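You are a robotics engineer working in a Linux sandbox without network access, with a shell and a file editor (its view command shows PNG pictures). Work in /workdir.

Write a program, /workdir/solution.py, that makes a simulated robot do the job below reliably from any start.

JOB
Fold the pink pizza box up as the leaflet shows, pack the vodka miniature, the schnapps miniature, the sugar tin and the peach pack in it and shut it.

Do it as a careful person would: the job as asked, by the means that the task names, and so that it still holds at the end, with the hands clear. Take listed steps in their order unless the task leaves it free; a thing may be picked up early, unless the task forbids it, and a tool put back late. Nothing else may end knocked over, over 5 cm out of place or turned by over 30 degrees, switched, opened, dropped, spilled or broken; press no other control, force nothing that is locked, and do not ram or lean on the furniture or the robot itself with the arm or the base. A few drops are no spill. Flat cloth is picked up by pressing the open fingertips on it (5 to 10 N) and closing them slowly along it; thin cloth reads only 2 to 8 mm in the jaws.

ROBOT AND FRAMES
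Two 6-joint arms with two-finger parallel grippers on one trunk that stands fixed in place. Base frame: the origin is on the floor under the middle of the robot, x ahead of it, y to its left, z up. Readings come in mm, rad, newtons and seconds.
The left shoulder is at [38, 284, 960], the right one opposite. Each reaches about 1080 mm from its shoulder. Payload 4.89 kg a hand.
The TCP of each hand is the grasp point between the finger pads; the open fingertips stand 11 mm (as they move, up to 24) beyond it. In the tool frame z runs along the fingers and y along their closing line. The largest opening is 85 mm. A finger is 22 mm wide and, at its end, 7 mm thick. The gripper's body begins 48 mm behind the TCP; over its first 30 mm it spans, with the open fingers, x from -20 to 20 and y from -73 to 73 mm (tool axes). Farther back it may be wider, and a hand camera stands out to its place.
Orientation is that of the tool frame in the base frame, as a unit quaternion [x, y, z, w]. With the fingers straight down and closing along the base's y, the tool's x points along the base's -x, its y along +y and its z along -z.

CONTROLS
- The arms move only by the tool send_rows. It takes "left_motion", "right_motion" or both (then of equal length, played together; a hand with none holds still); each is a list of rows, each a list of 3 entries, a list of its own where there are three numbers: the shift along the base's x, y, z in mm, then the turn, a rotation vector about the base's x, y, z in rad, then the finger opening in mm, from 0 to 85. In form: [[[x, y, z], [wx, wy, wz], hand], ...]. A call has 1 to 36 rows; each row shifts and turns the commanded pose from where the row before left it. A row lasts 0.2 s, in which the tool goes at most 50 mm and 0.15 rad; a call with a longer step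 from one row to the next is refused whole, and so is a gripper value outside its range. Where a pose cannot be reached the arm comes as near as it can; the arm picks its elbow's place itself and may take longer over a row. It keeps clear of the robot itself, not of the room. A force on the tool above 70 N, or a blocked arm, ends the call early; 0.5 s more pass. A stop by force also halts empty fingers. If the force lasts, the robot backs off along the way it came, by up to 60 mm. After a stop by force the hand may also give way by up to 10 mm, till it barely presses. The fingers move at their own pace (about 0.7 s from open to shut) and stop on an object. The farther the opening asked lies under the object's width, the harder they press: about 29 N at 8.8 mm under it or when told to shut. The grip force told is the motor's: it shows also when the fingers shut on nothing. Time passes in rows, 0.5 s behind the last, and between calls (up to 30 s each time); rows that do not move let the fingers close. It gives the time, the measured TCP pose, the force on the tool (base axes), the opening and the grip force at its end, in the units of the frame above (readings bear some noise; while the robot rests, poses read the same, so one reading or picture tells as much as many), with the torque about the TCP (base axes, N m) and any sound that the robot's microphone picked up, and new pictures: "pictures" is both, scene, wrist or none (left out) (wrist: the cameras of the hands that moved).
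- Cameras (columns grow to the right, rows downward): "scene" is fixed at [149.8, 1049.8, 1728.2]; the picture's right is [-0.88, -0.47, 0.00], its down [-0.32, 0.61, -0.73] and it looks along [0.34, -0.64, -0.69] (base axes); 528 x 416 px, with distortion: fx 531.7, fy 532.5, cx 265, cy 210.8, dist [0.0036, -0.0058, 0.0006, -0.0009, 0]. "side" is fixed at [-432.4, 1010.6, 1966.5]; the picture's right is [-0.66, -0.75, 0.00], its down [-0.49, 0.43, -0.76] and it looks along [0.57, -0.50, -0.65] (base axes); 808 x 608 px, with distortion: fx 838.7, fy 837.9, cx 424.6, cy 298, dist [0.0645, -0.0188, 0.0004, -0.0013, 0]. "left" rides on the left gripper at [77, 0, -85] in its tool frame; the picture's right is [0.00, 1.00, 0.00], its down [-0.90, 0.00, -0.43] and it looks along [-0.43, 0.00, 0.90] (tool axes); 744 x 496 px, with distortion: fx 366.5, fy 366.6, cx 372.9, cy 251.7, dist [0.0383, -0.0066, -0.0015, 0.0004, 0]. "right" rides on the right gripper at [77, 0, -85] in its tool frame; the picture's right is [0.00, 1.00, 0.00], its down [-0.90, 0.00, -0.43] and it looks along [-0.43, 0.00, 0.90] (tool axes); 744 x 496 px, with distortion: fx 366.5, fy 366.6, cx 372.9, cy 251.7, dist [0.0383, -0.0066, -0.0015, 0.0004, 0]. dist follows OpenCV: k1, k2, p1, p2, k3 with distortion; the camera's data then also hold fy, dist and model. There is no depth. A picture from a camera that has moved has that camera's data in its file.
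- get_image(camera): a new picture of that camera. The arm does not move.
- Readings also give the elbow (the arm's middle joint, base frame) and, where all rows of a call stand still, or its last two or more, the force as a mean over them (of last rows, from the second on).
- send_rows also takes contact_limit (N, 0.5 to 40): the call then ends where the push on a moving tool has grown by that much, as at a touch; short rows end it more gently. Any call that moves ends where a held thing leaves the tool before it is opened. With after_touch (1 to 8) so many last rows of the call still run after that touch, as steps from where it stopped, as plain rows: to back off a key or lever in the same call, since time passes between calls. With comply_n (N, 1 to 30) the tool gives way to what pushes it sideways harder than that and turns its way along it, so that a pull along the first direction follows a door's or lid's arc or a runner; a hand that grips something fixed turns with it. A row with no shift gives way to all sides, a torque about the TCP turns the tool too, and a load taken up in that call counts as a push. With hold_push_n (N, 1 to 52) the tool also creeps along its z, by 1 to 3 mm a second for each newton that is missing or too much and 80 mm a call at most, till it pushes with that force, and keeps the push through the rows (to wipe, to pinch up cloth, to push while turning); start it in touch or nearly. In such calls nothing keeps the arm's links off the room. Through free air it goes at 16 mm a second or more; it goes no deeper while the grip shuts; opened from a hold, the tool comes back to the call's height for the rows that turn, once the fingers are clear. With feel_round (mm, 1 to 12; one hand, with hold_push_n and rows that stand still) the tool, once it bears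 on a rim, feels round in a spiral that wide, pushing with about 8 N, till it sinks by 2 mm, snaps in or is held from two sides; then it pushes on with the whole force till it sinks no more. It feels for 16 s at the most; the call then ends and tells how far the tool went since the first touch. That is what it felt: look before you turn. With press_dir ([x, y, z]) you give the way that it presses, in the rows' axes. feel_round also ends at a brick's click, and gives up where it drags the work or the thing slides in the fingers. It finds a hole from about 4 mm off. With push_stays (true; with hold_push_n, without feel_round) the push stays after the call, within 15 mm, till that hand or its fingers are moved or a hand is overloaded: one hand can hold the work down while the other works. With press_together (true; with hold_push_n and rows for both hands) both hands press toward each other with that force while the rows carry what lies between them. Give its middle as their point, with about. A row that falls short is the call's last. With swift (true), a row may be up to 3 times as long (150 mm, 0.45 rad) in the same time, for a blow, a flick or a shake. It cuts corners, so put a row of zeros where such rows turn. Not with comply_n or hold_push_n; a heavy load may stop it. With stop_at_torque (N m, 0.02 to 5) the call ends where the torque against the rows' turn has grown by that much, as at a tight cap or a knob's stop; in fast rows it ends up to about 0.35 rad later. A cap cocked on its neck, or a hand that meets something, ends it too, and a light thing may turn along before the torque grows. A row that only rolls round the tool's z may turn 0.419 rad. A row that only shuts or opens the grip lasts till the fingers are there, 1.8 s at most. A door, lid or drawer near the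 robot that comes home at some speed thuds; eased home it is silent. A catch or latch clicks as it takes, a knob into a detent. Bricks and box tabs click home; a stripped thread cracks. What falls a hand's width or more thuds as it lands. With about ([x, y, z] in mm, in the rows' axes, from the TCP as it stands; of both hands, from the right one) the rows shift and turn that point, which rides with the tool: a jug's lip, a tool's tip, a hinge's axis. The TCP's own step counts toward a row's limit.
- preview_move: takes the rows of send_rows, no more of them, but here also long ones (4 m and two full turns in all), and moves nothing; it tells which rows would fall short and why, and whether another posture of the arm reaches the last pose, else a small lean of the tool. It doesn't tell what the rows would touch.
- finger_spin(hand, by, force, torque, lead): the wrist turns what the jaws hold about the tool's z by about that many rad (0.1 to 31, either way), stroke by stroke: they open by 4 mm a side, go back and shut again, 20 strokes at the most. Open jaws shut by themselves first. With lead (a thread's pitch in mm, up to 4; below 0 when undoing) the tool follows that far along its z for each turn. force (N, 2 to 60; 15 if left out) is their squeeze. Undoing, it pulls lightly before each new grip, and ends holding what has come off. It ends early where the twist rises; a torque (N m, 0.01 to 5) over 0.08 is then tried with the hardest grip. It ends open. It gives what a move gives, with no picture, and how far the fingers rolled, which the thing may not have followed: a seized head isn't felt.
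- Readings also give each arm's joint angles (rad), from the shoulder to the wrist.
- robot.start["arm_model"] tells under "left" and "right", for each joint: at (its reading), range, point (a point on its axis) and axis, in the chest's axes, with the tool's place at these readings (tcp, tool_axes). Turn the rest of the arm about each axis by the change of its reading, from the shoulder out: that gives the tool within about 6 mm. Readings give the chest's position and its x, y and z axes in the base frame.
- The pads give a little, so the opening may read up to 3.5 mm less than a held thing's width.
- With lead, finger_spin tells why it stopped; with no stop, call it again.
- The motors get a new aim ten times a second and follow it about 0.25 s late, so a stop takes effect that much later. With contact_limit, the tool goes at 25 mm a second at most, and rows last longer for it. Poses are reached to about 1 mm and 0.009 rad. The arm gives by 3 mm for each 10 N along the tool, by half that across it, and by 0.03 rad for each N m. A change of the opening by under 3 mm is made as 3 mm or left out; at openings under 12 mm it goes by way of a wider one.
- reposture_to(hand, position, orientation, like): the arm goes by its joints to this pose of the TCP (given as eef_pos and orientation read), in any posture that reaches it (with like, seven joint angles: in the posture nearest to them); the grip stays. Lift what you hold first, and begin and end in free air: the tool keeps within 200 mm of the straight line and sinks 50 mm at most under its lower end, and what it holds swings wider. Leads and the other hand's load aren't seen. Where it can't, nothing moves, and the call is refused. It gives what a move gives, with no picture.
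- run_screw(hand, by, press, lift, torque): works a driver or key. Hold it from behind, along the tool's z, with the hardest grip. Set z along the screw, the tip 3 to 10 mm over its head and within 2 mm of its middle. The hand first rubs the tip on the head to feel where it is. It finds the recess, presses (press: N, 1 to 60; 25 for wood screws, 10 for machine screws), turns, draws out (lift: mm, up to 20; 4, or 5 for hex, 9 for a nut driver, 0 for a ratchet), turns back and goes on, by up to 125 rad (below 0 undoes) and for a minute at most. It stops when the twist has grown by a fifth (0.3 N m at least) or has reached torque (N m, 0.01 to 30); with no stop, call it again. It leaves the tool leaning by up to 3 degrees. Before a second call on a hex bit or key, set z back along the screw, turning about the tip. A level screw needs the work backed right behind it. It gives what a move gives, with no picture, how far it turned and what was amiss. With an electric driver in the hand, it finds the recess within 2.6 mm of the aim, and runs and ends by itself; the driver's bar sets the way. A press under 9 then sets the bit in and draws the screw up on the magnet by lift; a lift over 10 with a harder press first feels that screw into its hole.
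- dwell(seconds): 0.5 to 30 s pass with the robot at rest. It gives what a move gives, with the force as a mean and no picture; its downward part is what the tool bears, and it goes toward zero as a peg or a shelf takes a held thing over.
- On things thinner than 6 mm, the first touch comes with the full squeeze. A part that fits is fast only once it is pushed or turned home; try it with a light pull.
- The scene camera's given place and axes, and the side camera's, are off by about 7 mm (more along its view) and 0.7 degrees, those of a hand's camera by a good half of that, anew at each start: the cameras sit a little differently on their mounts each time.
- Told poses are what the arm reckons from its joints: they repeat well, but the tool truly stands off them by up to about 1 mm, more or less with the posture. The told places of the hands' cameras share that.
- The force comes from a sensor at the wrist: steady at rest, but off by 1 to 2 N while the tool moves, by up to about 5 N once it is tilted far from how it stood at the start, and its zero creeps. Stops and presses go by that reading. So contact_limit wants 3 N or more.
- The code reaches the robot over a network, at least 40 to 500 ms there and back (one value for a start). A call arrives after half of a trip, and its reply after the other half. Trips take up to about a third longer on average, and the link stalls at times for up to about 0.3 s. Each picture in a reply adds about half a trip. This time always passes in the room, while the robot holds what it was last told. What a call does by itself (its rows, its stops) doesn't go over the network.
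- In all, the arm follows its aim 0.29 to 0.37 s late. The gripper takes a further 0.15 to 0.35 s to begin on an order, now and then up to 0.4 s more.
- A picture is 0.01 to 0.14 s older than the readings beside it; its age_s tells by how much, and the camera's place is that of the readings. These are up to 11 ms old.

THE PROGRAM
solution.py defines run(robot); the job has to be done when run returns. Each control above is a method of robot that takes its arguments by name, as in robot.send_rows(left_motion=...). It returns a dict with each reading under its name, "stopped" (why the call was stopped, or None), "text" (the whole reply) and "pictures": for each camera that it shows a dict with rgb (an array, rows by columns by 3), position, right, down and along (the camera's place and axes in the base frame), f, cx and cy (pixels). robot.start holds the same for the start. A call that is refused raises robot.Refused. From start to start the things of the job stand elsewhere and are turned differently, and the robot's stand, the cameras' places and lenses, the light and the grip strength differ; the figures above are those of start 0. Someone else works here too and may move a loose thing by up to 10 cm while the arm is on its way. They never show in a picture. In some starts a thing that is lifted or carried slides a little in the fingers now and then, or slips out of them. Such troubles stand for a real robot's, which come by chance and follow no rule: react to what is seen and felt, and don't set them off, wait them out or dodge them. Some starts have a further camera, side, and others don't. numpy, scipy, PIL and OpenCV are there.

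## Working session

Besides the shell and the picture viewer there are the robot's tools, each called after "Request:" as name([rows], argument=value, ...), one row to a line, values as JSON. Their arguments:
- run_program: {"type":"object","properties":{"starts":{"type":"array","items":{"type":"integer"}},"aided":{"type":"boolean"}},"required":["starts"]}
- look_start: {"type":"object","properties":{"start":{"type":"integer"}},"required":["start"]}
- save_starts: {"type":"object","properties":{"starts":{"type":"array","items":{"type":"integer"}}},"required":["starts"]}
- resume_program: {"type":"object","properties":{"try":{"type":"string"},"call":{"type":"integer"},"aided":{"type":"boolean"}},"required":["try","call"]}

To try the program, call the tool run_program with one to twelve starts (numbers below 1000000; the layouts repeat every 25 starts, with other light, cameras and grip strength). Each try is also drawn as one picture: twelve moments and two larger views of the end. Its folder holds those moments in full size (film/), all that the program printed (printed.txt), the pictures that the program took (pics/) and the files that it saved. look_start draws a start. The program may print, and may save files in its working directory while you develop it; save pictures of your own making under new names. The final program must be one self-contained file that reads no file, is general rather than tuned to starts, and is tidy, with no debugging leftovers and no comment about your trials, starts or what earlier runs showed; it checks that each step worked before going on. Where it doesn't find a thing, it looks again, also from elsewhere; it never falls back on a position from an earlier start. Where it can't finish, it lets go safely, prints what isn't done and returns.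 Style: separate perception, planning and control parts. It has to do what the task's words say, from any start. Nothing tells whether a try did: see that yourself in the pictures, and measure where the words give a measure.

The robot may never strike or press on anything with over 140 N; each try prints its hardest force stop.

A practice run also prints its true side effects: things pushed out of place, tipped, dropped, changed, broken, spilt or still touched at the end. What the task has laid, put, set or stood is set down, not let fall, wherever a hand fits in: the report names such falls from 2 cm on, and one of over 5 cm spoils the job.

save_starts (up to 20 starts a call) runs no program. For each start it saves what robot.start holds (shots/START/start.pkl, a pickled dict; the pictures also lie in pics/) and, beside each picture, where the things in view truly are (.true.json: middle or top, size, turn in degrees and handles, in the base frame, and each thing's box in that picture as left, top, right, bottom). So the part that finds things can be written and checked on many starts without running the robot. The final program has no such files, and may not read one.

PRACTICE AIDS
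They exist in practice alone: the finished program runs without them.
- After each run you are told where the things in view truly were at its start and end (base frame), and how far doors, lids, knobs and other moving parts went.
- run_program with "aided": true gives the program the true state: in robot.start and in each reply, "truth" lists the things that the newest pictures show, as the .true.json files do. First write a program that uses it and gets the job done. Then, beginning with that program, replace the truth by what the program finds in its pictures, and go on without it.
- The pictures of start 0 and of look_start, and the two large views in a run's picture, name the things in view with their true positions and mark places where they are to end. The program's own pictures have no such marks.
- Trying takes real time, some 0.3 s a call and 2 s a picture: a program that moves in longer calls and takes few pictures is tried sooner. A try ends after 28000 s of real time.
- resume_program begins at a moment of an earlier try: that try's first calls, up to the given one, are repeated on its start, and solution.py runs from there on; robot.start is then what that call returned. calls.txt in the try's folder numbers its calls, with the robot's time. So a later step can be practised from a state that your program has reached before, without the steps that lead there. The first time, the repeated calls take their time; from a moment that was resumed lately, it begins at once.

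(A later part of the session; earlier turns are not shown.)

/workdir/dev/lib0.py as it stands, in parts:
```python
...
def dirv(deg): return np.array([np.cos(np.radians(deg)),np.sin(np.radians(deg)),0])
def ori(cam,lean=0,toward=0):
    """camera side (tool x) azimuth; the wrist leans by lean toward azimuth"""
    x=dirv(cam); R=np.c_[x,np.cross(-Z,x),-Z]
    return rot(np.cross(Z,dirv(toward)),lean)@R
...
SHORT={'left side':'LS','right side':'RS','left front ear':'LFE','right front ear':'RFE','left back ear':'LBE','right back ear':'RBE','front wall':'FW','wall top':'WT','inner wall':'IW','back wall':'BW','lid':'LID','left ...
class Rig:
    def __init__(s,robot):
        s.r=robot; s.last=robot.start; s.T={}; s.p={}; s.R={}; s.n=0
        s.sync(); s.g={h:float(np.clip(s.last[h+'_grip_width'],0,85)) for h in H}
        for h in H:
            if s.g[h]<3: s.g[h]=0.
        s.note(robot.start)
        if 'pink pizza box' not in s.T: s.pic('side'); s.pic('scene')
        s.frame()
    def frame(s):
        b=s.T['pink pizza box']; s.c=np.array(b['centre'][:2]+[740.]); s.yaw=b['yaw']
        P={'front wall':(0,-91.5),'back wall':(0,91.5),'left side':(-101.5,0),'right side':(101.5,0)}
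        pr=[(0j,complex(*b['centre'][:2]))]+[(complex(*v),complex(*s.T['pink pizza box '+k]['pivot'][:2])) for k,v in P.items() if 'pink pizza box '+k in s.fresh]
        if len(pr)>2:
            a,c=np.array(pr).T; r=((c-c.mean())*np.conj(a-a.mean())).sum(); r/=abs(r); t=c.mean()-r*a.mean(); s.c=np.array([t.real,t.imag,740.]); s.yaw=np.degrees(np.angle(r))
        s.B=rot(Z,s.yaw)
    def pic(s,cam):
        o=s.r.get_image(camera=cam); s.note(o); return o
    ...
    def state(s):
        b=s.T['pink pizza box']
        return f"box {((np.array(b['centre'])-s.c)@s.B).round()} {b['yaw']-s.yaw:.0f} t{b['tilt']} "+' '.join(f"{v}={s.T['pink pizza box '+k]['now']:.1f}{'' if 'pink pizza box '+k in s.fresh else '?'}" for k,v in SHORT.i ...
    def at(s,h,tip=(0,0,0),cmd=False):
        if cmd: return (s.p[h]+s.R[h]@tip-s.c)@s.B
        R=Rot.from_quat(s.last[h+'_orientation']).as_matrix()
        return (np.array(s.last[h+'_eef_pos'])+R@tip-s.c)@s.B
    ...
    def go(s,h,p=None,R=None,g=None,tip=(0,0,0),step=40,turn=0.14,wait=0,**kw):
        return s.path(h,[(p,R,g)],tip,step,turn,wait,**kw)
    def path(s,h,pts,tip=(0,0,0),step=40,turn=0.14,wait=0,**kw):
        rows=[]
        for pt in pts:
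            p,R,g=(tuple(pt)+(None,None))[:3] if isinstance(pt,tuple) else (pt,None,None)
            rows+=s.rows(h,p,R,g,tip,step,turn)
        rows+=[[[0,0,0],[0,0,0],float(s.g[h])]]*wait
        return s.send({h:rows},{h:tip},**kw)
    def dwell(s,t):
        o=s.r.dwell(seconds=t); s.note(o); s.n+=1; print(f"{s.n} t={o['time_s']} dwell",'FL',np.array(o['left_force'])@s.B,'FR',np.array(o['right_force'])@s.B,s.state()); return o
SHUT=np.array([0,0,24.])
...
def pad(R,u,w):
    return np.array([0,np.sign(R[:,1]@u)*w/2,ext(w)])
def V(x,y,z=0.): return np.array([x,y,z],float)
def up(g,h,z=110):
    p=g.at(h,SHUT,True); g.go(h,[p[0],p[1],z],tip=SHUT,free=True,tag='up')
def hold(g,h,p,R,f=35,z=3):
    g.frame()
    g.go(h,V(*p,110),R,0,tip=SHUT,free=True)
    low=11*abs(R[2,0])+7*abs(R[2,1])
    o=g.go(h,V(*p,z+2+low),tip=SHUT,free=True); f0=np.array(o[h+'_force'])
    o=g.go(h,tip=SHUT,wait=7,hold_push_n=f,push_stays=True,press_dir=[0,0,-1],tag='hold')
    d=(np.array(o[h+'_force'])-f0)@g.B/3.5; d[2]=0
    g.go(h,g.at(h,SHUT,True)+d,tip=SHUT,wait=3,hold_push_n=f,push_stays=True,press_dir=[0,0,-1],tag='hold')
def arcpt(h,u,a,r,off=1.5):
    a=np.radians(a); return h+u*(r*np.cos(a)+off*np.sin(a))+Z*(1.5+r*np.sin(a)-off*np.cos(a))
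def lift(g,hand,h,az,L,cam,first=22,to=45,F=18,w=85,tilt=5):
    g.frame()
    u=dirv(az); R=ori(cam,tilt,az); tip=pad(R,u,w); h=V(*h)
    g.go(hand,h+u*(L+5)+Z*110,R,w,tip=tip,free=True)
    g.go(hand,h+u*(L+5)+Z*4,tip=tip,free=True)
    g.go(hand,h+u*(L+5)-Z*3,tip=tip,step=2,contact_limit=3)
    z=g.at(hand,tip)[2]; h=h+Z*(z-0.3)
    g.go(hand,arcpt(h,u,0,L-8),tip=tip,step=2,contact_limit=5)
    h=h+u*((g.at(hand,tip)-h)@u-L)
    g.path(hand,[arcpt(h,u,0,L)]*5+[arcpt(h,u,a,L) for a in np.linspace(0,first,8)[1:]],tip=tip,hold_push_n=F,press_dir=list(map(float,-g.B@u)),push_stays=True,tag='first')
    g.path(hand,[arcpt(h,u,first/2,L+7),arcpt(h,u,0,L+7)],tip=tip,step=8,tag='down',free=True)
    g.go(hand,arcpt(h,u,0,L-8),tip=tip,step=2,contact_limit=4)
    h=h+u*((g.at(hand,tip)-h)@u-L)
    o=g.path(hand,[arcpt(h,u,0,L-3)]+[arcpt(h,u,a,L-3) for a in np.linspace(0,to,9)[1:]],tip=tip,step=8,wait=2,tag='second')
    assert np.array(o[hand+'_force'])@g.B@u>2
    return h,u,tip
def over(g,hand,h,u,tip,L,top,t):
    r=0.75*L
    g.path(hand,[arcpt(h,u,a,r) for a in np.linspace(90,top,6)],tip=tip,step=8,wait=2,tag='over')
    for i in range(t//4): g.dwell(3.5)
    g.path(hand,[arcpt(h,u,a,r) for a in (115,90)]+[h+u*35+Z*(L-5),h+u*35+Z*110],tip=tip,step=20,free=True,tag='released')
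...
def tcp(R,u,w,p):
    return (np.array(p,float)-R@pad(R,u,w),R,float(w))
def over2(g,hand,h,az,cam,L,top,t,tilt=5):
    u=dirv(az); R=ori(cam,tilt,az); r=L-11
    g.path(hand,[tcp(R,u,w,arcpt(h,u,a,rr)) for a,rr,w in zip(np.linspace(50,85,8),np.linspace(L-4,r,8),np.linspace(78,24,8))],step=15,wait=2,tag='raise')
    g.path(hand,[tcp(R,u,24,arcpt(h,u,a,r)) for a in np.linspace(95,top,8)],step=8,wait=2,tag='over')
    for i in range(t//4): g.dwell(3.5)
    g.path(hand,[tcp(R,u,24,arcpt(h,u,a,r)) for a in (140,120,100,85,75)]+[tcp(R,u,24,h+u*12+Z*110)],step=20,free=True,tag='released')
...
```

```bash
cd /workdir/dev; sed -n 1,27p ../runs/023_start0/printed.txt | sed 's/LS=.*IW=98.6?\?//' | cut -c1-200; python3 - <<'EOF'
s=open('lib0.py').read()
a=s.index('def lift(g'); b=s.index('def over(g')
s=s[:a]+'''def lift(g,hand,h,az,L,cam,first=22,to=45,F=18,w=85,tilt=3.5):
    g.frame()
    u=dirv(az); R=ori(cam,tilt,az); tip=pad(R,u,w); h=V(*h)
    g.path(hand,[(h+u*(L+5)+Z*110,R,w),h+u*(L+5)+Z*4],tip=tip,free=True)
    g.go(hand,h+u*(L+5)-Z*3,tip=tip,step=2,contact_limit=3)
    z=g.at(hand,tip)[2]; h=h+Z*(z-0.5)
    g.path(hand,[arcpt(h,u,0,L+4)-Z*2,arcpt(h,u,0,L-8)-Z*2],tip=tip,step=2,contact_limit=9)
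    h=h+u*((g.at(hand,tip)-h)@u-L)
    g.path(hand,[arcpt(h,u,0,L)-Z]*5+[arcpt(h,u,a,L) for a in np.linspace(0,first,8)[1:]],tip=tip,hold_push_n=F,press_dir=list(map(float,-g.B@u)),push_stays=True,tag='first')
    g.path(hand,[arcpt(h,u,first/2,L+7),arcpt(h,u,0,L+8)],tip=tip,step=8,tag='down',free=True)
    g.go(hand,arcpt(h,u,0,L-8),tip=tip,step=2,contact_limit=5)
    h=h+u*((g.at(hand,tip)-h)@u-L)
    o=g.path(hand,[arcpt(h,u,0,L-3)]+[arcpt(h,u,a,L-3) for a in np.linspace(0,to,9)[1:]],tip=tip,step=8,wait=2,tag='second')
    assert np.array(o[hand+'_force'])@g.B@u>2
    return h,u,tip
'''+s[b:]
s=s.replace("for k,v in SHORT.items() if","for k,v in SHORT.items() if v not in HIDE and").replace("class Rig:","HIDE=[]\nclass Rig:")
open('lib0.py','w').write(s)
EOF
cat lib0.py > ../solution.py; cat >> ../solution.py <<'EOF'
def run(robot):
    HIDE.extend('LS RS FW WT IW LFE RFE'.split())
    g=Rig(robot)
    h,u,tip=lift(g,'right',(-97,230),180,41,270,first=26)
    over2(g,'right',h,180,270,41,165,8)
    up(g,'left'); g.go('left',[0,370,130],ori(0,5,90),tip=SHUT,free=True)
    hold(g,'right',(0,175),ori(270,22,270),f=40)
    h,u,tip=lift(g,'left',(0,313.6),90,40.4,0,first=26)
    over2(g,'left',h,90,0,40.4,165,8)
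EOF
```

```text
1 t=257.1 up L [-2.7 45.5 95.6] e[-0.3  0.1 -0.1] g0.0/23.1 FL [ 0.2 -1.5  0.1] FR [-0.5  0.1 -0.4] box [-1.  1.  2.] 0 t0 
5 t=266.7 hold R [  0.2 -44.8   7.1] e[0. 0. 0.] g0.0/19.4 FL [-0.1 -0.8  0.4] FR [-10.3   4.1  29.7] box [0. 0. 1.] 0 t0 
6 t=268.2 hold R [  0.2 -44.9   7.1] e[0. 0. 0.] g0.0/18.8 FL [ 0.2 -0.8  0.2] FR [-1.3  2.5 29.7] box [0. 0. 1.] 0 t0 
9 t=274.5 ear L [ 62.5 108.9  28.6] e[-0.2 -0.5 -0.4] g0.0/23.5 FL [0.3 0.6 0.6] FR [-1.3  2.6 29.9] box [0. 0. 1.] 0 t0 
10 t=276.4 ear L [64.2 63.7 28.5] e[-0.5 -0.  -0.5] g0.0/23.0 FL [-0.8  0.7  0.7] FR [-1.1  2.5 29.8] box [0. 0. 1.] 0 t0 
11 t=282.9 dwell FL [-0.9  0.8  0.6] FR [-1.4  2.5 29.9] box [0. 0. 1.] 0 t0 
12 t=285.0 released L [ 74.1 121.8 105.8] e[ 0.3  0.3 -0.4] g0.0/23.5 FL [-0.1 -0.4  0.3] FR [-1.1  2.1 29.3] box [0. 0. 1.] 0 t0 
15 t=292.1 ear L [-62.8 109.6  28.9] e[-0.1  0.2 -0.1] g0.0/23.4 FL [-0.8  0.6  0.3] FR [-1.2  2.5 29.7] box [0. 0. 1.] 0 t0 
16 t=294.0 ear L [-64.8  63.9  28.4] e[-0.1  0.1 -0.6] g0.0/23.3 FL [ 1.1  0.2 -0.2] FR [-1.1  2.5 29.8] box [0. 0. 1.] 0 t0 
17 t=300.6 dwell FL [ 1.   0.3 -0.2] FR [-0.9  2.5 29.7] box [0. 0. 1.] 0 t0 
18 t=302.6 released L [-74.2 121.8 106. ] e[-0.5  0.3 -0.2] g0.0/23.6 FL [-0.  -0.1 -0.4] FR [-1.1  1.7 29.1] box [0. 0. 1.] 0 t0 
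20 t=306.0 up R [ -2.6 -44.3  94. ] e[-0.2  0.   0. ] g0.0/23.5 FL [-0.5 -0.4  0.5] FR [-0.1  1.5 -1.4] box [0. 0. 2.] 0 t0 
23 t=312.7 hold R [-54.3 230.6   7.7] e[0. 0. 0.] g0.0/18.7 FL [-0.6 -0.9  0.8] FR [-10.3  -2.3  40.7] box [ 0. -0.  2.] -0 t0 
24 t=314.2 hold R [-54.4 230.7   7.8] e[0. 0. 0.] g0.0/18.9 FL [-0.5 -0.8  1. ] FR [ 0.3  1.3 39.2] box [ 0. -0.  2.] -0 t0 
27 t=318.3 ! L [142.5 230.2   1.2] e[0. 0. 0.] g85.2/0.0 FL [ 0.2 -1.3  1.1] FR [ 0.4  1.3 39. ] box [ 0. -0.  2.] -0 t0 
28 t=320.1 ! L [138.1 229.8   1.3] e[0. 0. 0.] g85.2/1.2 FL [ 2.8 -0.1  0.2] FR [ 0.1  1.3 39.1] box [ 0. -0.  2.] -0 t0 
29 t=323.1 first L [131.7 229.7  20.6] e[0. 0. 0.] g85.5/1.1 FL [12.6  0.5  0.5] FR [-1.6  1.  39.3] box [-1.  0.  2.] -0 t0  RW=29.1
30 t=324.6 down L [140.  230.5   0.6] e[-0.1  0.  -0.3] g85.5/1.2 FL [-0.8  0.8  4.9] FR [-0.8  1.  39.1] box [-1.  0.  2.] -0 t0  RW=9.0
31 t=326.1 ! L [137.4 230.2   0.8] e[0. 0. 0.] g85.2/1.0 FL [-1.2  0.9  2.5] FR [-1.3  1.  39.6] box [-1.  0.  2.] -0 t0  RW=9.0
32 t=329.0 second L [125.8 230.2  25.1] e[ 1.5  0.2 -3. ] g85.2/0.8 FL [ 4.5 -0.2 -2.3] FR [-1.3  1.1 39.6] box [-1.  0.  2.] -0 t0  RW=46.1
33 t=331.7 raise L [ 91.7 229.9  55.9] e[ 1.1 -0.1 -1. ] g24.3/2.4 FL [ 4.  -0.6  1.5] FR [-1.1  1.3 39.5] box [-1.  0.  2.] -0 t0  RW=84.4
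34 t=334.4 over L [ 58.8 230.   36.5] e[0.9 0.  0.2] g23.7/0.6 FL [ 1.9 -2.1  5. ] FR [-0.8  1.1 39.2] box [-1.  0.  2.] -0 t0  RW=162.5
35 t=338.4 dwell FL [ 1.8 -1.8  5. ] FR [-0.9  1.2 39.2] box [-1.  0.  2.] -0 t0  RW=162.5
36 t=342.5 dwell FL [ 1.8 -1.7  4.4] FR [-1.   1.3 39.3] box [-1.  0.  2.] -0 t0  RW=162.7
37 t=345.0 released L [ 98.7 230.7 134.8] e[ 0.1  0.5 -0.6] g23.7/0.1 FL [-0.1 -1.  -0.5] FR [-0.8  0.8 39. ] box [-1.  0.  2.] -0 t0  RW=96.8
38 t=346.3 up R [-57.6 229.8  87.7] e[-1.2  0.5 -0.3] g0.0/22.8 FL [-0.1 -0.8 -0.1] FR [-0.2  1.2 -0.4] box [-1. -0.  2.] -0 t0  RW=96.8
42 t=356.2 hold L [ 50.2 229.8   7.1] e[0. 0. 0.] g0.0/19.1 FL [-7.8  2.5 41.9] FR [ 0.1 -0.1 -0.2] box [-0. -0.  2.] 0 t0  RW=96.8
```

Request:
resume_program(try="runs/023_start0", call=151, aided=true)

```text
start 0: the program ran to its end; ended at 431 s after 30 calls; force stops 0; side effects: kit box lid is still touched; picture: runs/024_start0/film.png
truly, at the start (base frame, mm): pink pizza box middle [626.0, 184.0, 741.0], turned 46.0 degrees; vodka miniature middle [709.0, -117.0, 750.0], turned 136.0 degrees; pink pizza box inside top [625.0, 185.0, 743.0], turned 46.0 degrees; schnapps miniature middle [769.0, -263.0, 750.0], turned 128.0 degrees; sugar tin middle [922.0, -61.0, 750.0], turned -158.0 degrees; peach pack middle [816.0, -144.0, 750.0], turned 95.0 degrees; pink pizza box front wall middle [709.0, 102.0, 741.0], turned to -0.0 degrees (shut 90.0, open 0.0); pink pizza box right side middle [715.0, 274.0, 741.0], turned to 0.0 degrees (shut 90.0, open 0.0); pink pizza box wall top middle [729.0, 83.0, 741.0], turned to -0.0 degrees (shut 90.0, open 0.0); pink pizza box right front ear middle [798.0, 191.0, 741.0], turned to -0.0 degrees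 (shut 90.0, open 0.0); pink pizza box inner wall middle [749.0, 64.0, 741.0], turned to 0.0 degrees (shut 90.0, open 0.0); pink pizza box back wall middle [543.0, 265.0, 741.0], turned to -0.0 degrees (shut 90.0, open 0.0); pink pizza box left side middle [538.0, 94.0, 741.0], turned to 0.0 degrees (shut 90.0, open 0.0); pink pizza box right back ear middle [632.0, 355.0, 741.0], turned to 0.0 degrees (shut 90.0, open 0.0); pink pizza box left front ear middle [622.0, 12.0, 741.0], turned to -0.0 degrees (shut 90.0, open 0.0); leaflet middle [906.0, 353.0, 873.0], turned -60.0 degrees
truly, at the end (base frame, mm): pink pizza box middle [627.0, 185.0, 742.0], turned 45.0 degrees; vodka miniature middle [709.0, -117.0, 750.0], turned 136.0 degrees; pink pizza box inside top [626.0, 186.0, 743.0], turned 45.0 degrees; schnapps miniature middle [769.0, -263.0, 750.0], turned 128.0 degrees; sugar tin middle [922.0, -61.0, 750.0], turned -158.0 degrees; peach pack middle [816.0, -144.0, 750.0], turned 95.0 degrees; pink pizza box back wall middle [545.0, 267.0, 741.0], turned to -0.1 degrees (shut 90.0, open 0.0); pink pizza box lid middle [466.0, 346.0, 741.0], turned to 0.1 degrees (shut 90.0, open 0.0); pink pizza box left back ear middle [511.0, 197.0, 766.0], turned to 84.9 degrees (shut 90.0, open 0.0); pink pizza box right back ear middle [615.0, 302.0, 766.0], turned to 83.3 degrees (shut 90.0, open 0.0); pink pizza box lid flap middle [407.0, 405.0, 762.0], turned to 96.6 degrees (shut 90.0, open 0.0); pink pizza box left lid wing middle [396.0, 280.0, 761.0], turned to 94.2 degrees (shut 90.0, open 0.0); pink pizza box right lid wing middle [531.0, 415.0, 760.0], turned to 96.7 degrees (shut 90.0, open 0.0); pink pizza box left side middle [555.0, 114.0, 766.0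], turned to 90.4 degrees (shut 90.0, open 0.0); pink pizza box right side middle [699.0, 257.0, 766.0], turned to 90.0 degrees (shut 90.0, open 0.0); pink pizza box inner wall middle [687.0, 125.0, 768.0], turned to 98.5 degrees (shut 90.0, open 0.0)
truly, parts that move: pink pizza box front wall turns from 90 (shut) to 0 (open) degrees: -0 at the start, -0 to 89.5 on the way, 89.5 at the end; pink pizza box right side turns from 90 (shut) to 0 (open) degrees: 0 at the start, 0 to 90 on the way, 90 at the end; pink pizza box wall top turns from 90 (shut) to 0 (open) degrees: -0 at the start, -0 to 80.5 on the way, 80.5 at the end; pink pizza box right front ear turns from 90 (shut) to 0 (open) degrees: -0 at the start, -0 to -0 on the way, -0 at the end; pink pizza box inner wall turns from 90 (shut) to 0 (open) degrees: 0 at the start, 0 to 98.6 on the way, 98.5 at the end; pink pizza box back wall turns from 90 (shut) to 0 (open) degrees: -0 at the start, -0.1 to -0 on the way, -0.1 at the end; pink pizza box left side turns from 90 (shut) to 0 (open) degrees: 0 at the start, 0 to 90.5 on the way, 90.4 at the end; pink pizza box right back ear turns from 90 (shut) to 0 (open) degrees: 0 at the start, -26.7 to 141.8 on the way, 83.3 at the end
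3.3 LW=158.5 RW=96.7
11 t=385.6 dwell FL [ 0.5  0.9 39.3] FR [-1.6 -0.7  3.9] box [ 1. -0.  2.] 0 t0 LBE=84.9 RBE=83.3 LW=158.6 RW=96.7
12 t=389.0 released R [-96.1 229.5 135.5] e[ 0.3 -0.4 -0.1] g24.0/0.0 FL [ 0.3  0.7 39.5] FR [-0.3 -0.1 -0.4] box [ 1. -0.  2.] 0 t0 LBE=84.9 RBE=83.3 LW=94.3 RW=96.7
13 t=390.3 up L [ 48.2 230.9  97.8] e[-0.4 -0.3  0. ] g0.0/23.3 FL [-0.3 -1.  -0.5] FR [-0.6  0.1 -0.2] box [2. 1. 2.] 0 t0 LBE=84.9 RBE=83.3 LW=94.3 RW=96.7
17 t=397.7 hold R [  0.6 173.8   6.8] e[0. 0. 0.] g0.0/19.1 FL [ 0.6 -0.1 -0.3] FR [-14.9   2.   40.4] box [0. 0. 2.] 0 t0 LBE=84.9 RBE=83.3 LW=94.3 RW=96.7
18 t=399.2 hold R [  0.5 173.9   6.8] e[0. 0. 0.] g0.0/19.0 FL [ 0.6 -0.1 -0.9] FR [-2.1  2.8 38.9] box [0. 0. 2.] 0 t0 LBE=84.9 RBE=83.3 LW=94.3 RW=96.7
20 t=403.1 ! L [ -0.6 359.4   0.7] e[0. 0. 0.] g85.2/0.3 FL [-0.2 -0.4  0.6] FR [-2.5  2.6 39.9] box [0. 0. 2.] 0 t0 LBE=84.9 RBE=83.3 LW=94.3 RW=96.7
21 t=404.5 ! L [  0.  358.9   0.3] e[0. 0. 0.] g85.2/0.7 FL [-0.1 -1.2  2.6] FR [-2.8  2.7 40.6] box [0. 0. 2.] 0 t0 LBE=84.9 RBE=83.3 LW=94.3 RW=96.7
22 t=407.6 first L [ -0.  349.4  16.4] e[0. 0. 0.] g85.5/1.3 FL [ 3.2 15.1  1.4] FR [-2.5  0.8 40.3] box [ 0. -1.  2.] 0 t0 LBE=84.9 RBE=83.3 LW=94.3 RW=96.7 FL=23.2
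23 t=409.3 down L [  0.1 362.9   0.7] e[ 0.1 -0.2  0.2] g85.2/1.0 FL [ 0.3 -0.6  3.5] FR [-2.3  1.4 40.1] box [ 0. -1.  2.] 0 t0 LBE=84.9 RBE=83.3 LW=94.3 RW=96.7 FL=5.7
24 t=411.5 ! L [  0.2 353.    0.2] e[0. 0. 0.] g85.2/1.2 FL [-1.6  1.6  2.3] FR [-2.2  1.2 40.4] box [ 0. -1.  2.] 0 t0 LBE=84.9 RBE=83.3 LW=94.3 RW=96.7 FL=5.7
25 t=414.4 second L [  0.1 341.2  26.6] e[ 0.1  1.1 -0.5] g85.2/0.9 FL [ 0.8  4.9 -0.4] FR [-2.9  1.2 40.5] box [ 0. -1.  2.] 0 t0 LBE=84.9 RBE=83.3 LW=94.2 RW=96.7 FL=46.4
26 t=417.1 raise L [ -0.4 307.3  55.3] e[-0.4  0.6 -0.3] g24.0/1.6 FL [ 0.3  1.6 -1.1] FR [-2.7  1.1 40.5] box [ 0. -1.  2.] 0 t0 LBE=84.9 RBE=83.3 LW=94.2 RW=96.7 FL=83.8
27 t=419.8 over L [  0.1 274.5  36.5] e[ 0.1 -0.2  1. ] g24.0/0.6 FL [0.6 1.6 3.6] FR [-2.4  1.1 40.5] box [ 0. -1.  2.] 0 t0 LBE=84.9 RBE=83.3 LW=94.2 RW=96.7 FL=161.8
28 t=423.9 dwell FL [0.5 1.5 3.2] FR [-2.5  0.9 40.4] box [ 0. -1.  2.] 0 t0 LBE=84.9 RBE=83.3 LW=94.2 RW=96.7 FL=162.2
29 t=427.9 dwell FL [0.6 1.2 3. ] FR [-2.4  1.1 40.4] box [ 0. -1.  2.] 0 t0 LBE=84.9 RBE=83.3 LW=94.2 RW=96.7 FL=162.3
30 t=430.6 released L [ -0.  314.8 135. ] e[-0.   0.1  0. ] g23.7/0.0 FL [-0.4 -1.   0. ] FR [-2.2  0.6 40.1] box [ 0. -1.  2.] 0 t0 LBE=84.9 RBE=83.3 LW=94.2 RW=96.7 FL=96.6
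```

```bash
cd /workdir/dev; head -9 ../runs/024_start0/printed.txt | cut -c1-200; tail -1 ../runs/024_start0/calls.txt
```

```text
2 t=360.7 ! R [-142.3  229.3    1.4] e[0. 0. 0.] g85.2/0.1 FL [-4.4 -1.3 40.7] FR [-0.1 -0.2  0.1] box [-0. -0.  2.] 0 t0 LBE=84.9 RBE=83.3 RW=96.8
3 t=362.4 ! R [-141.4  231.     1. ] e[0. 0. 0.] g85.5/0.0 FL [-4.5 -1.6 40.9] FR [0.6 0.3 1.5] box [-0. -0.  2.] 0 t0 LBE=84.9 RBE=83.3 RW=96.8
4 t=365.5 first R [-132.   230.5   15.3] e[0. 0. 0.] g85.5/0.2 FL [ 1.1  0.7 38.2] FR [-16.    0.   -0.1] box [ 1. -0.  2.] 0 t0 LBE=84.9 RBE=83.3 LW=20.9 RW=96.8
5 t=367.0 down R [-144.   229.4    2.5] e[ 0.1 -0.  -0.4] g85.2/0.1 FL [ 0.4  0.7 39.5] FR [-0.4 -0.1  0.2] box [ 1. -0.  2.] 0 t0 LBE=84.9 RBE=83.3 LW=4.4 RW=96.8
6 t=369.1 ! R [-135.4  229.8    1. ] e[0. 0. 0.] g85.2/0.0 FL [ 0.4  0.7 39.4] FR [-3.   0.3 -0.1] box [ 1. -0.  2.] 0 t0 LBE=84.9 RBE=83.3 LW=4.4 RW=96.8
7 t=372.1 second R [-123.9  229.8   27.4] e[-1.6 -0.2 -0.8] g85.2/0.5 FL [ 0.7  1.  39.2] FR [-6.  -0.4 -2. ] box [ 1. -0.  2.] 0 t0 LBE=84.9 RBE=83.3 LW=45.4 RW=96.8
8 t=374.8 raise R [-88.9 229.8  57.3] e[-0.3 -0.2  0.4] g24.3/2.2 FL [ 0.7  0.7 39.3] FR [-3.8 -0.4  1.1] box [ 1. -0.  2.] 0 t0 LBE=84.9 RBE=83.3 LW=84.5 RW=96.8
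9 t=377.5 over R [-55.6 229.6  39.4] e[ 0.2 -0.4  3. ] g24.0/0.9 FL [ 0.4  0.7 39.1] FR [-2.2 -0.9  4.1] box [ 1. -0.  2.] 0 t0 LBE=84.9 RBE=83.3 LW=158.1 RW=96.8
10 t=381.6 dwell FL [ 0.6  0.8 39. ] FR [-1.8 -1.1  3.7] box [ 1. -0.  2.] 0 t0 LBE=84.9 RBE=83.3 LW=158.5 RW=96.7
181 430.6 s send_rows
```

View /workdir/runs/024_start0/film.png

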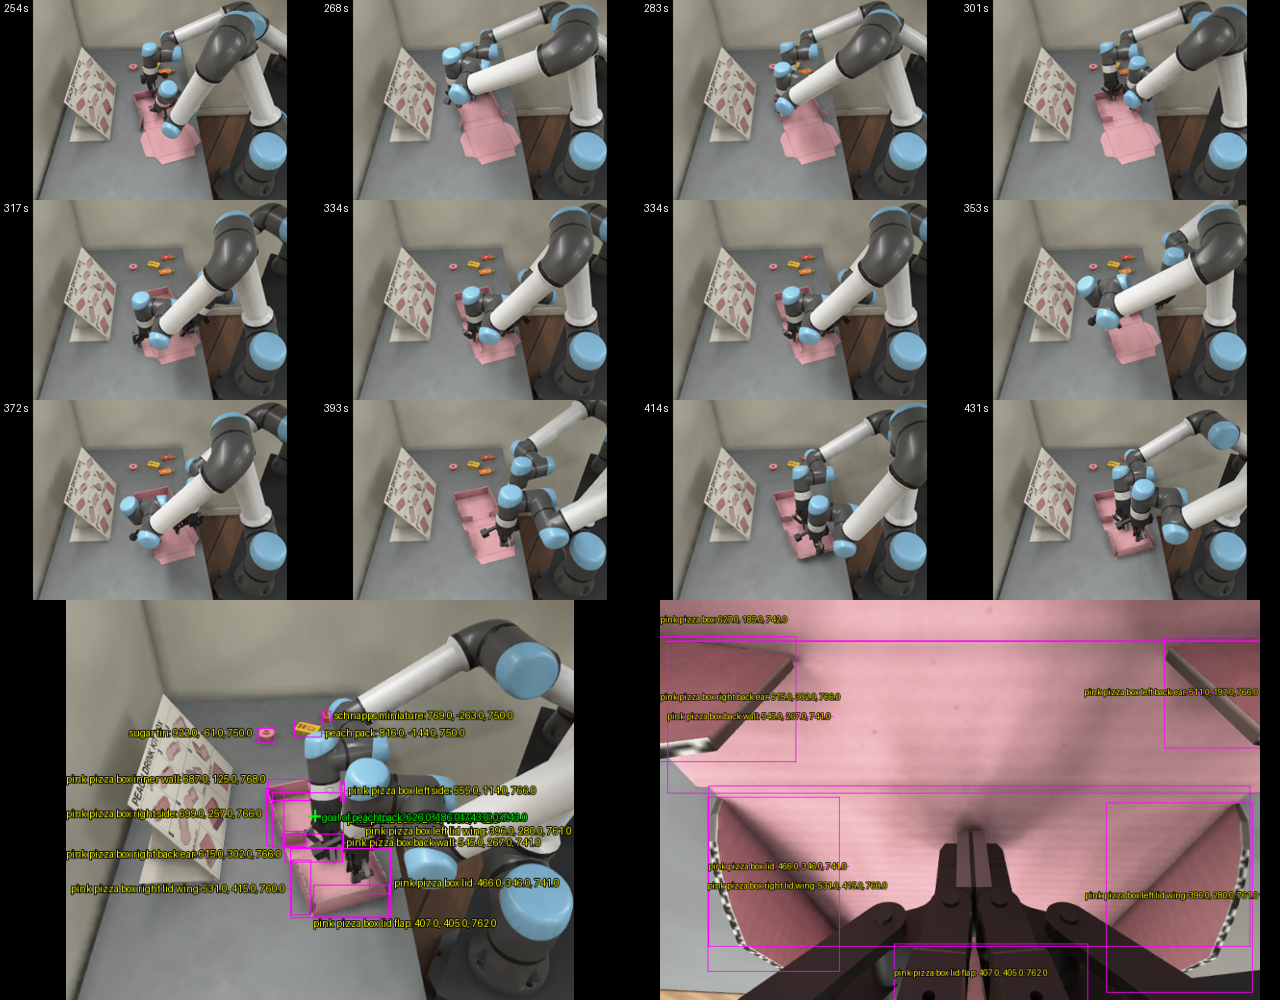

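```bash
cd /workdir/dev; cat lib0.py > ../solution.py; cat >> ../solution.py <<'EOF'
def lidpt(bw,lid,s,n):
    a=np.radians(bw); b=np.radians(bw+lid)
    return V(0,91.5+49.1*np.cos(a)+s*np.cos(b)-n*np.sin(b),1.5+49.1*np.sin(a)+s*np.sin(b)+n*np.cos(b))
def split(t):
    bw=np.interp(t,[0,36,106,200],[0,20,90,90]); return bw,t-bw
def run(robot):
    HIDE.extend('LS RS FW WT IW LFE RFE'.split())
    g=Rig(robot)
    up(g,'right',120)
    hold(g,'right',(0,-20),ori(270,30,270),f=25)
    h='left'; tip=(0,0,23.9)
    g.path(h,[(V(0,311,100),ori(0,6,270),30),V(0,311,18)],tip=tip,free=True)
    g.go(h,g=0,tip=tip,wait=1,tag='grip')
    def G(t): return (lidpt(*split(t),170.5+0.1*t,16.5),ori(0,6+0.6*t,270))
    g.path(h,[G(t) for t in np.linspace(5,35,7)],tip=tip,tag='lift')
    g.path(h,[G(t) for t in np.linspace(40,62,5)],tip=tip,tag='lift')
    g.dwell(4)
    g.path(h,[G(t) for t in np.linspace(55,25,5)],tip=tip,tag='back')
    g.go(h,g=50,tip=tip,wait=1,tag='open')
    g.path(h,[G(25)[0]+V(0,-15,50),(V(0,345,170),ori(0,20,90),85)],tip=tip,free=True,tag='free')
    u=Y
    g.path(h,[tcp(ori(0,40,90),u,85,V(0,400,60)),tcp(ori(0,40,90),u,85,V(0,340,12)),tcp(ori(0,40,90),u,85,V(0,290,12))],free=True,tag='under')
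    def P(t): return tcp(ori(0,np.interp(t,[40,100,150],[40,10,0]),90),u,np.interp(t,[110,160],[85,0]),lidpt(*split(t),150,-1.5))
    for a,b in((10,40),(45,75),(80,105),(110,120)):
        g.path(h,[P(t) for t in np.arange(a,b+1,5)],tag=f'lid{b}')
    g.path('right',[V(0,-45,70),V(0,-170,120)],tip=SHUT,free=True,tag='away')
    for a,b in((125,140),(145,155),(160,165),(170,170),(175,175),(180,180),(181,181)):
        g.path(h,[P(t) for t in np.arange(a,b+1,5)],step=8,tag=f'lid{b}')
    g.dwell(10)
    g.path(h,[P(176)],step=8,tag='ease')
    g.path(h,[P(150)],tag='ease')
    g.dwell(3)
    g.pic('right');g.pic('left')
EOF
```

```text
(no output)
```

Request:
resume_program(try="runs/024_start0", call=181, aided=true)

```text
start 0: the program ran to its end; ended at 501 s after 32 calls; force stops 4, the hardest at 80 N; side effects: kit box lid is still touched; kit box flap is still touched; picture: runs/025_start0/film.png
truly, at the start (base frame, mm): pink pizza box middle [626.0, 184.0, 741.0], turned 46.0 degrees; vodka miniature middle [709.0, -117.0, 750.0], turned 136.0 degrees; pink pizza box inside top [625.0, 185.0, 743.0], turned 46.0 degrees; schnapps miniature middle [769.0, -263.0, 750.0], turned 128.0 degrees; sugar tin middle [922.0, -61.0, 750.0], turned -158.0 degrees; peach pack middle [816.0, -144.0, 750.0], turned 95.0 degrees; pink pizza box front wall middle [709.0, 102.0, 741.0], turned to -0.0 degrees (shut 90.0, open 0.0); pink pizza box right side middle [715.0, 274.0, 741.0], turned to 0.0 degrees (shut 90.0, open 0.0); pink pizza box wall top middle [729.0, 83.0, 741.0], turned to -0.0 degrees (shut 90.0, open 0.0); pink pizza box right front ear middle [798.0, 191.0, 741.0], turned to -0.0 degrees (shut 90.0, open 0.0);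 pink pizza box inner wall middle [749.0, 64.0, 741.0], turned to 0.0 degrees (shut 90.0, open 0.0); pink pizza box back wall middle [543.0, 265.0, 741.0], turned to -0.0 degrees (shut 90.0, open 0.0); pink pizza box left side middle [538.0, 94.0, 741.0], turned to 0.0 degrees (shut 90.0, open 0.0); pink pizza box right back ear middle [632.0, 355.0, 741.0], turned to 0.0 degrees (shut 90.0, open 0.0); pink pizza box left front ear middle [622.0, 12.0, 741.0], turned to -0.0 degrees (shut 90.0, open 0.0); leaflet middle [906.0, 353.0, 873.0], turned -60.0 degrees
truly, at the end (base frame, mm): pink pizza box middle [671.0, 144.0, 741.0], turned 45.0 degrees; vodka miniature middle [709.0, -117.0, 750.0], turned 136.0 degrees; pink pizza box inside top [669.0, 145.0, 743.0], turned 45.0 degrees; sugar tin middle [922.0, -61.0, 750.0], turned -158.0 degrees; pink pizza box lid flap middle [671.0, 144.0, 900.0], turned to 160.9 degrees (shut 90.0, open 0.0); pink pizza box lid middle [636.0, 179.0, 854.0], turned to 58.0 degrees (shut 90.0, open 0.0); pink pizza box wall top middle [733.0, 81.0, 791.0], turned to 80.6 degrees (shut 90.0, open 0.0); pink pizza box front wall middle [735.0, 79.0, 766.0], turned to 89.5 degrees (shut 90.0, open 0.0); pink pizza box inner wall middle [730.0, 84.0, 768.0], turned to 98.5 degrees (shut 90.0, open 0.0); pink pizza box left lid wing middle [578.0, 99.0, 844.0], turned to 88.9 degrees (shut 90.0, open 0.0); pink pizza box right lid wing middle [716.0, 235.0, 844.0], turned to 91.2 degrees (shut 90.0, open 0.0); pink pizza box right front ear middle [784.0, 131.0, 765.0], turned to 89.6 degrees (shut 90.0, open 0.0); pink pizza box back wall middle [601.0, 214.0, 765.0], turned to 73.0 degrees (shut 90.0, open 0.0); pink pizza box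 left side middle [599.0, 73.0, 766.0], turned to 90.9 degrees (shut 90.0, open 0.0); pink pizza box left back ear middle [556.0, 155.0, 766.0], turned to 88.8 degrees (shut 90.0, open 0.0); pink pizza box right side middle [742.0, 215.0, 766.0], turned to 91.2 degrees (shut 90.0, open 0.0)
truly, parts that move: pink pizza box front wall turns from 90 (shut) to 0 (open) degrees: -0 at the start, -0 to 89.5 on the way, 89.5 at the end; pink pizza box right side turns from 90 (shut) to 0 (open) degrees: 0 at the start, 0 to 91.6 on the way, 91.2 at the end; pink pizza box wall top turns from 90 (shut) to 0 (open) degrees: -0 at the start, -0 to 80.6 on the way, 80.6 at the end; pink pizza box right front ear turns from 90 (shut) to 0 (open) degrees: -0 at the start, -0 to 89.6 on the way, 89.6 at the end; pink pizza box inner wall turns from 90 (shut) to 0 (open) degrees: 0 at the start, 0 to 98.6 on the way, 98.5 at the end; pink pizza box back wall turns from 90 (shut) to 0 (open) degrees: -0 at the start, -0.1 to 90.5 on the way, 73 at the end; pink pizza box left side turns from 90 (shut) to 0 (open) degrees: 0 at the start, 0 to 91.6 on the way, 90.9 at the end; pink pizza box right back ear turns from 90 (shut) to 0 (open) degrees: 0 at the start, 0 to 90.9 on the way, 90.9 at the end
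RW=100.2 FL=125.5
   TEXT ['stops so far: 1, the hardest at 74 N', 'stopped in row 2 (left hand): the force on the tool passed its limit at 74 N (the readings are from after the stop); the commanded pose is now the measured one']
23 t=476.6 lid170! L [  1.6 -56.7 136.5] e[0. 0. 0.] g38.7/7.4 FL [-0.7  0.   8.2] FR [-0.1  1.6 -1.9] box [  3. -72.   1.] 0 t0 LBE=93.7 RBE=90.9? BW=71.6 LID=57.9 LW=97.2 RW=101.3 FL=130.8
   TEXT ['stops so far: 2, the hardest at 77 N', 'stopped in row 6 (left hand): the force on the tool passed its limit at 77 N (the readings are from after the stop); the commanded pose is now the measured one']
24 t=478.4 lid175! L [  3.6 -65.8 133.6] e[0. 0. 0.] g66.3/3.5 FL [-0.2  0.4  4.4] FR [ 0.   2.5 -0.4] box [  4. -72.   1.] 1 t0 LBE=89.1 RBE=90.9? BW=73.8 LID=57.1 LW=94.3 RW=96.7 FL=109.2
   TEXT ['stops so far: 3, the hardest at 80 N', 'stopped in row 8 (left hand): the force on the tool passed its limit at 80 N (the readings are from after the stop); the commanded pose is now the measured one']
25 t=481.7 lid180! L [  3.7 -69.1 125.7] e[0. 0. 0.] g70.8/19.0 FL [-0.5  1.6 10.3] FR [-0.1  1.6 -1.4] box [  6. -71.   1.] 1 t0 LBE=89.2 RBE=90.9? BW=81.4 LID=55.4 LW=90.0 RW=96.1 FL=139.8
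   TEXT ['stops so far: 4, the hardest at 80 N', 'stopped in row 7 (left hand): the force on the tool passed its limit at 80 N (the readings are from after the stop); the commanded pose is now the measured one']
26 t=483.7 lid181! L [  4.3 -72.2 116.8] e[0. 0. 0.] g79.5/6.9 FL [-1.9 -3.   9.4] FR [-0.1  1.5 -1.4] box [  6. -69.   1.] 1 t0 LBE=90.2 RBE=90.9? BW=80.8 LID=61.1 LW=89.0 RW=95.4 FL=132.6
27 t=494.3 dwell FL [-1.4 -2.  17.9] FR [ 0.3  1.6 -1.3] box [  6. -69.   1.] 0 t0 LBE=89.2 RBE=90.9? BW=80.6 LID=60.8 LW=89.0 RW=95.4 FL=146.1
   TEXT ['stops so far: 4, the hardest at 80 N']
28 t=496.0 ease L [  1.3 -56.4  94.9] e[1.3 1.6 8.4] g88.5/23.2 FL [ 1.8  3.6 19.3] FR [-0.1  1.7 -1.1] box [  3. -50.  22.] 0 t13 LBE=89.4 RBE=90.9? BW=86.0 LID=79.2 LW=89.0 RW=91.3 FL=131.6
   TEXT ['stops so far: 4, the hardest at 80 N', 'stopped in row 2 (left hand): the held thing left the tool; the commanded pose is now the measured one']
29 t=497.4 ease! L [  0.7 -44.4 148.2] e[0. 0. 0.] g61.5/1.8 FL [-0.  -0.4  1.4] FR [-0.1  1.4 -1.1] box [  1. -51.   1.] 0 t0 LBE=88.8 RBE=90.9? BW=73.0 LID=58.0 LW=89.0 RW=91.3 FL=116.3
30 t=501.0 dwell FL [-2.   1.3 11.1] FR [ 0.   1.6 -1.2] box [  2. -60.   1.] 0 t0 LBE=88.8 RBE=90.9? BW=73.0 LID=58.0 LW=88.9 RW=91.2 FL=160.9
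```

```bash
cd /workdir/dev; head -18 ../runs/025_start0/printed.txt | cut -c1-220
```

```text
1 t=432.1 up R [ -3.7 175.4  97.7] e[-0.4 -0.1 -0. ] g0.0/23.5 FL [-0.4 -0.8  0. ] FR [-0.5  0.8 -1.2] box [-0. -0.  2.] 0 t0 LBE=84.9 RBE=83.3 LW=94.2 RW=96.7 FL=96.6
4 t=437.3 hold R [ -0.1 -20.2   8.6] e[0. 0. 0.] g0.0/19.1 FL [-0.3 -0.4  0.4] FR [-8.2  4.  24.7] box [-0. -0.  1.] 0 t0 LBE=84.9 RBE=83.3 LW=94.2? RW=96.7 FL=96.6
5 t=438.8 hold R [ -0.2 -20.2   8.6] e[0. 0. 0.] g0.0/18.5 FL [-0.3 -0.7  0.4] FR [-0.2  2.6 24.1] box [-0. -0.  1.] 0 t0 LBE=84.9 RBE=83.3 LW=94.2? RW=96.7 FL=96.6
7 t=442.4 grip L [ -0.8 311.9  17.7] e[-0.8  0.9 -0. ] g2.7/23.7 FL [-0.8  2.2  0.2] FR [-0.3  2.3 23.8] box [-0. -0.  1.] 0 t0 LBE=84.9 RBE=83.3 LW=94.2 RW=96.7 FL=96.1
8 t=444.4 lift L [ -0.7 272.1 131.1] e[-0.7  1.2 -0.1] g2.7/23.5 FL [-0.8  3.3 -0.1] FR [ 0.1  2.7 23.8] box [-0. -0.  1.] 0 t0 LBE=84.9 RBE=83.3 LID=16.0 LW=94.2 RW=96.7 FL=82.6
9 t=446.1 lift L [ -0.8 194.6 201.4] e[-0.8  0.6  0.8] g2.7/23.6 FL [-1.2  2.6  2. ] FR [ 0.1  2.5 23.9] box [-0. -0.  1.] 0 t0 LBE=86.6 RBE=83.3? BW=42.7 LID=20.4 LW=94.2 RW=96.7 FL=70.1
10 t=450.7 dwell FL [-2.8  2.9  2.9] FR [ 0.   2.  23.8] box [-0. -0.  1.] 0 t0 LBE=86.6 RBE=83.3? BW=42.5 LID=20.6 LW=94.2 RW=96.7 FL=70.6
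11 t=452.4 back L [  0.3 289.9 101.3] e[ 0.3  0.9 -0. ] g2.7/23.9 FL [-0.8  2.8  1.5] FR [-0.9  1.6 26.4] box [ 1. -1.  1.] 0 t0 LBE=85.0 RBE=83.3 BW=42.5? LID=9.0 LW=94.2 RW=96.7 FL=87.2
12 t=454.7 open L [  0.6 289.9 100.8] e[ 0.6  1.  -0.5] g50.4/0.1 FL [-0.1 -0.7 -0.2] FR [-0.4  2.5 26. ] box [ 1. -1.  1.] 0 t0 LBE=85.0 RBE=83.3 BW=42.5? LID=6.3 LW=94.2 RW=96.7 FL=87.3
   TEXT ['left hand out of reach, approached as far as the arm can: row 8 (row 8: joint 6 at its end (1 is at the shoulder); short by 8.0 mm and 0.07 rad)']
13 t=457.0 free L [ -0.1 338.4 168.2] e[-0.1  1.3 -1.4] g85.2/0.1 FL [-0.1 -0.9  0.6] FR [-0.5  2.3 25.6] box [ 1. -1.  1.] 0 t0 LBE=85.0 RBE=83.3 BW=15.2 LID=6.3 LW=94.2 RW=96.7? FL=87.3
   TEXT ['left hand out of reach, approached as far as the arm can: row 1 (row 1: joint 6 at its end (1 is at the shoulder); short by 31.0 mm and 0.105 rad)']
14 t=457.9 under L [ -0.3 344.8 188.5] e[0. 0. 0.] g85.2/0.0 FL [ 0.3 -0.3  0.6] FR [-0.6  2.3 26. ] box [ 1. -1.  1.] 0 t0 LBE=85.0 RBE=83.3 BW=15.2 LID=6.3 LW=94.2 RW=96.7? FL=87.3
15 t=460.6 lid40 L [  0.  226.7 152.2] e[-0.   0.3  0. ] g85.2/0.2 FL [ 0.6 -0.1  0.1] FR [ 0.1  2.7 23.8] box [ 1. -1.  1.] 0 t0 LBE=85.0 RBE=83.4 BW=15.2? LID=12.4 LW=94.2 RW=96.7 FL=91.3
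16 t=462.8 lid75 L [ -0.4 121.7 214.1] e[-0.4 -0.1 -0. ] g85.2/0.1 FL [ 0.1  0.9 -0.5] FR [ 0.2  2.8 23.6] box [ 1. -1.  1.] 0 t0 LBE=87.5 RBE=83.4? BW=54.7 LID=20.8 LW=94.2 RW=96.7 FL=91.3
17 t=464.7 lid105 L [  0.2  14.2 213.1] e[ 0.2 -0.4  0.1] g85.2/0.0 FL [0.  0.6 0.6] FR [ 0.1  3.  24.2] box [ 1. -1.  1.] 0 t0 LBE=89.2 RBE=83.4? BW=83.6 LID=20.2 LW=94.2 RW=96.7 FL=91.3
18 t=466.6 lid120 L [ -0.4 -13.5 201.9] e[-0.4  0.8  0.6] g68.4/0.2 FL [-0.5  1.6  0.6] FR [ 0.   2.7 24.2] box [ 1. -1.  1.] 0 t0 LBE=90.0 RBE=83.4? BW=90.5 LID=24.6 LW=94.2 RW=96.7 FL=91.3
19 t=468.5 away R [  -3.1 -169.2  106.6] e[-0.2  0.   0. ] g0.0/22.9 FL [-1.2  0.1  0. ] FR [-0.4  1.8 -1.5] box [  1. -43.   1.] 0 t0 LBE=89.3 RBE=89.3 BW=85.7 LID=17.0 LW=94.2 RW=96.7 FL=91.3
```

```bash
cd /workdir/dev; cat >> lib0.py <<'EOF'
def lidpt(bw,lid,s,n):
    a=np.radians(bw); b=np.radians(bw+lid)
    return V(0,91.5+49.1*np.cos(a)+s*np.cos(b)-n*np.sin(b),1.5+49.1*np.sin(a)+s*np.sin(b)+n*np.cos(b))
EOF
cat lib0.py > ../solution.py; cat >> ../solution.py <<'EOF'
def split(t):
    bw=np.interp(t,[0,36,112,200],[0,20,90,90]); return bw,t-bw
def run(robot):
    HIDE.extend('LS RS FW WT IW LFE RFE'.split())
    g=Rig(robot); h='left'; u=Y
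    def P(t): return tcp(ori(0,np.interp(t,[40,100,150],[25,10,0]),90),u,np.interp(t,[110,160],[85,0]),lidpt(*split(t),145,-1.5))
    g.path(h,[P(t) for t in (125,130)],tag='lid')
    g.dwell(5)
    g.path(h,[P(t) for t in np.arange(120,59,-10)],tag='back')
    g.path('right',[V(0,-45,70),V(0,-125,80),V(0,-125,25),V(0,-104,25)],tip=SHUT,free=True,tag='block')
    for a,b in((65,90),(95,120),(125,140),(145,155),(160,165),(170,170),(175,175),(179,179),(181,181)):
        o=g.path(h,[P(t) for t in np.arange(a,b+1,5)],step=20 if b<145 else 8,tag=f'lid{b}')
        if abs(o['left_force'][2])>15: break
    else:
        g.dwell(10)
        g.path(h,[P(177)],step=8,tag='ease')
    g.path(h,[P(150)],tag='ease')
    g.dwell(3)
    g.pic('right');g.pic('left')
EOF
```

```text
(no output)
```

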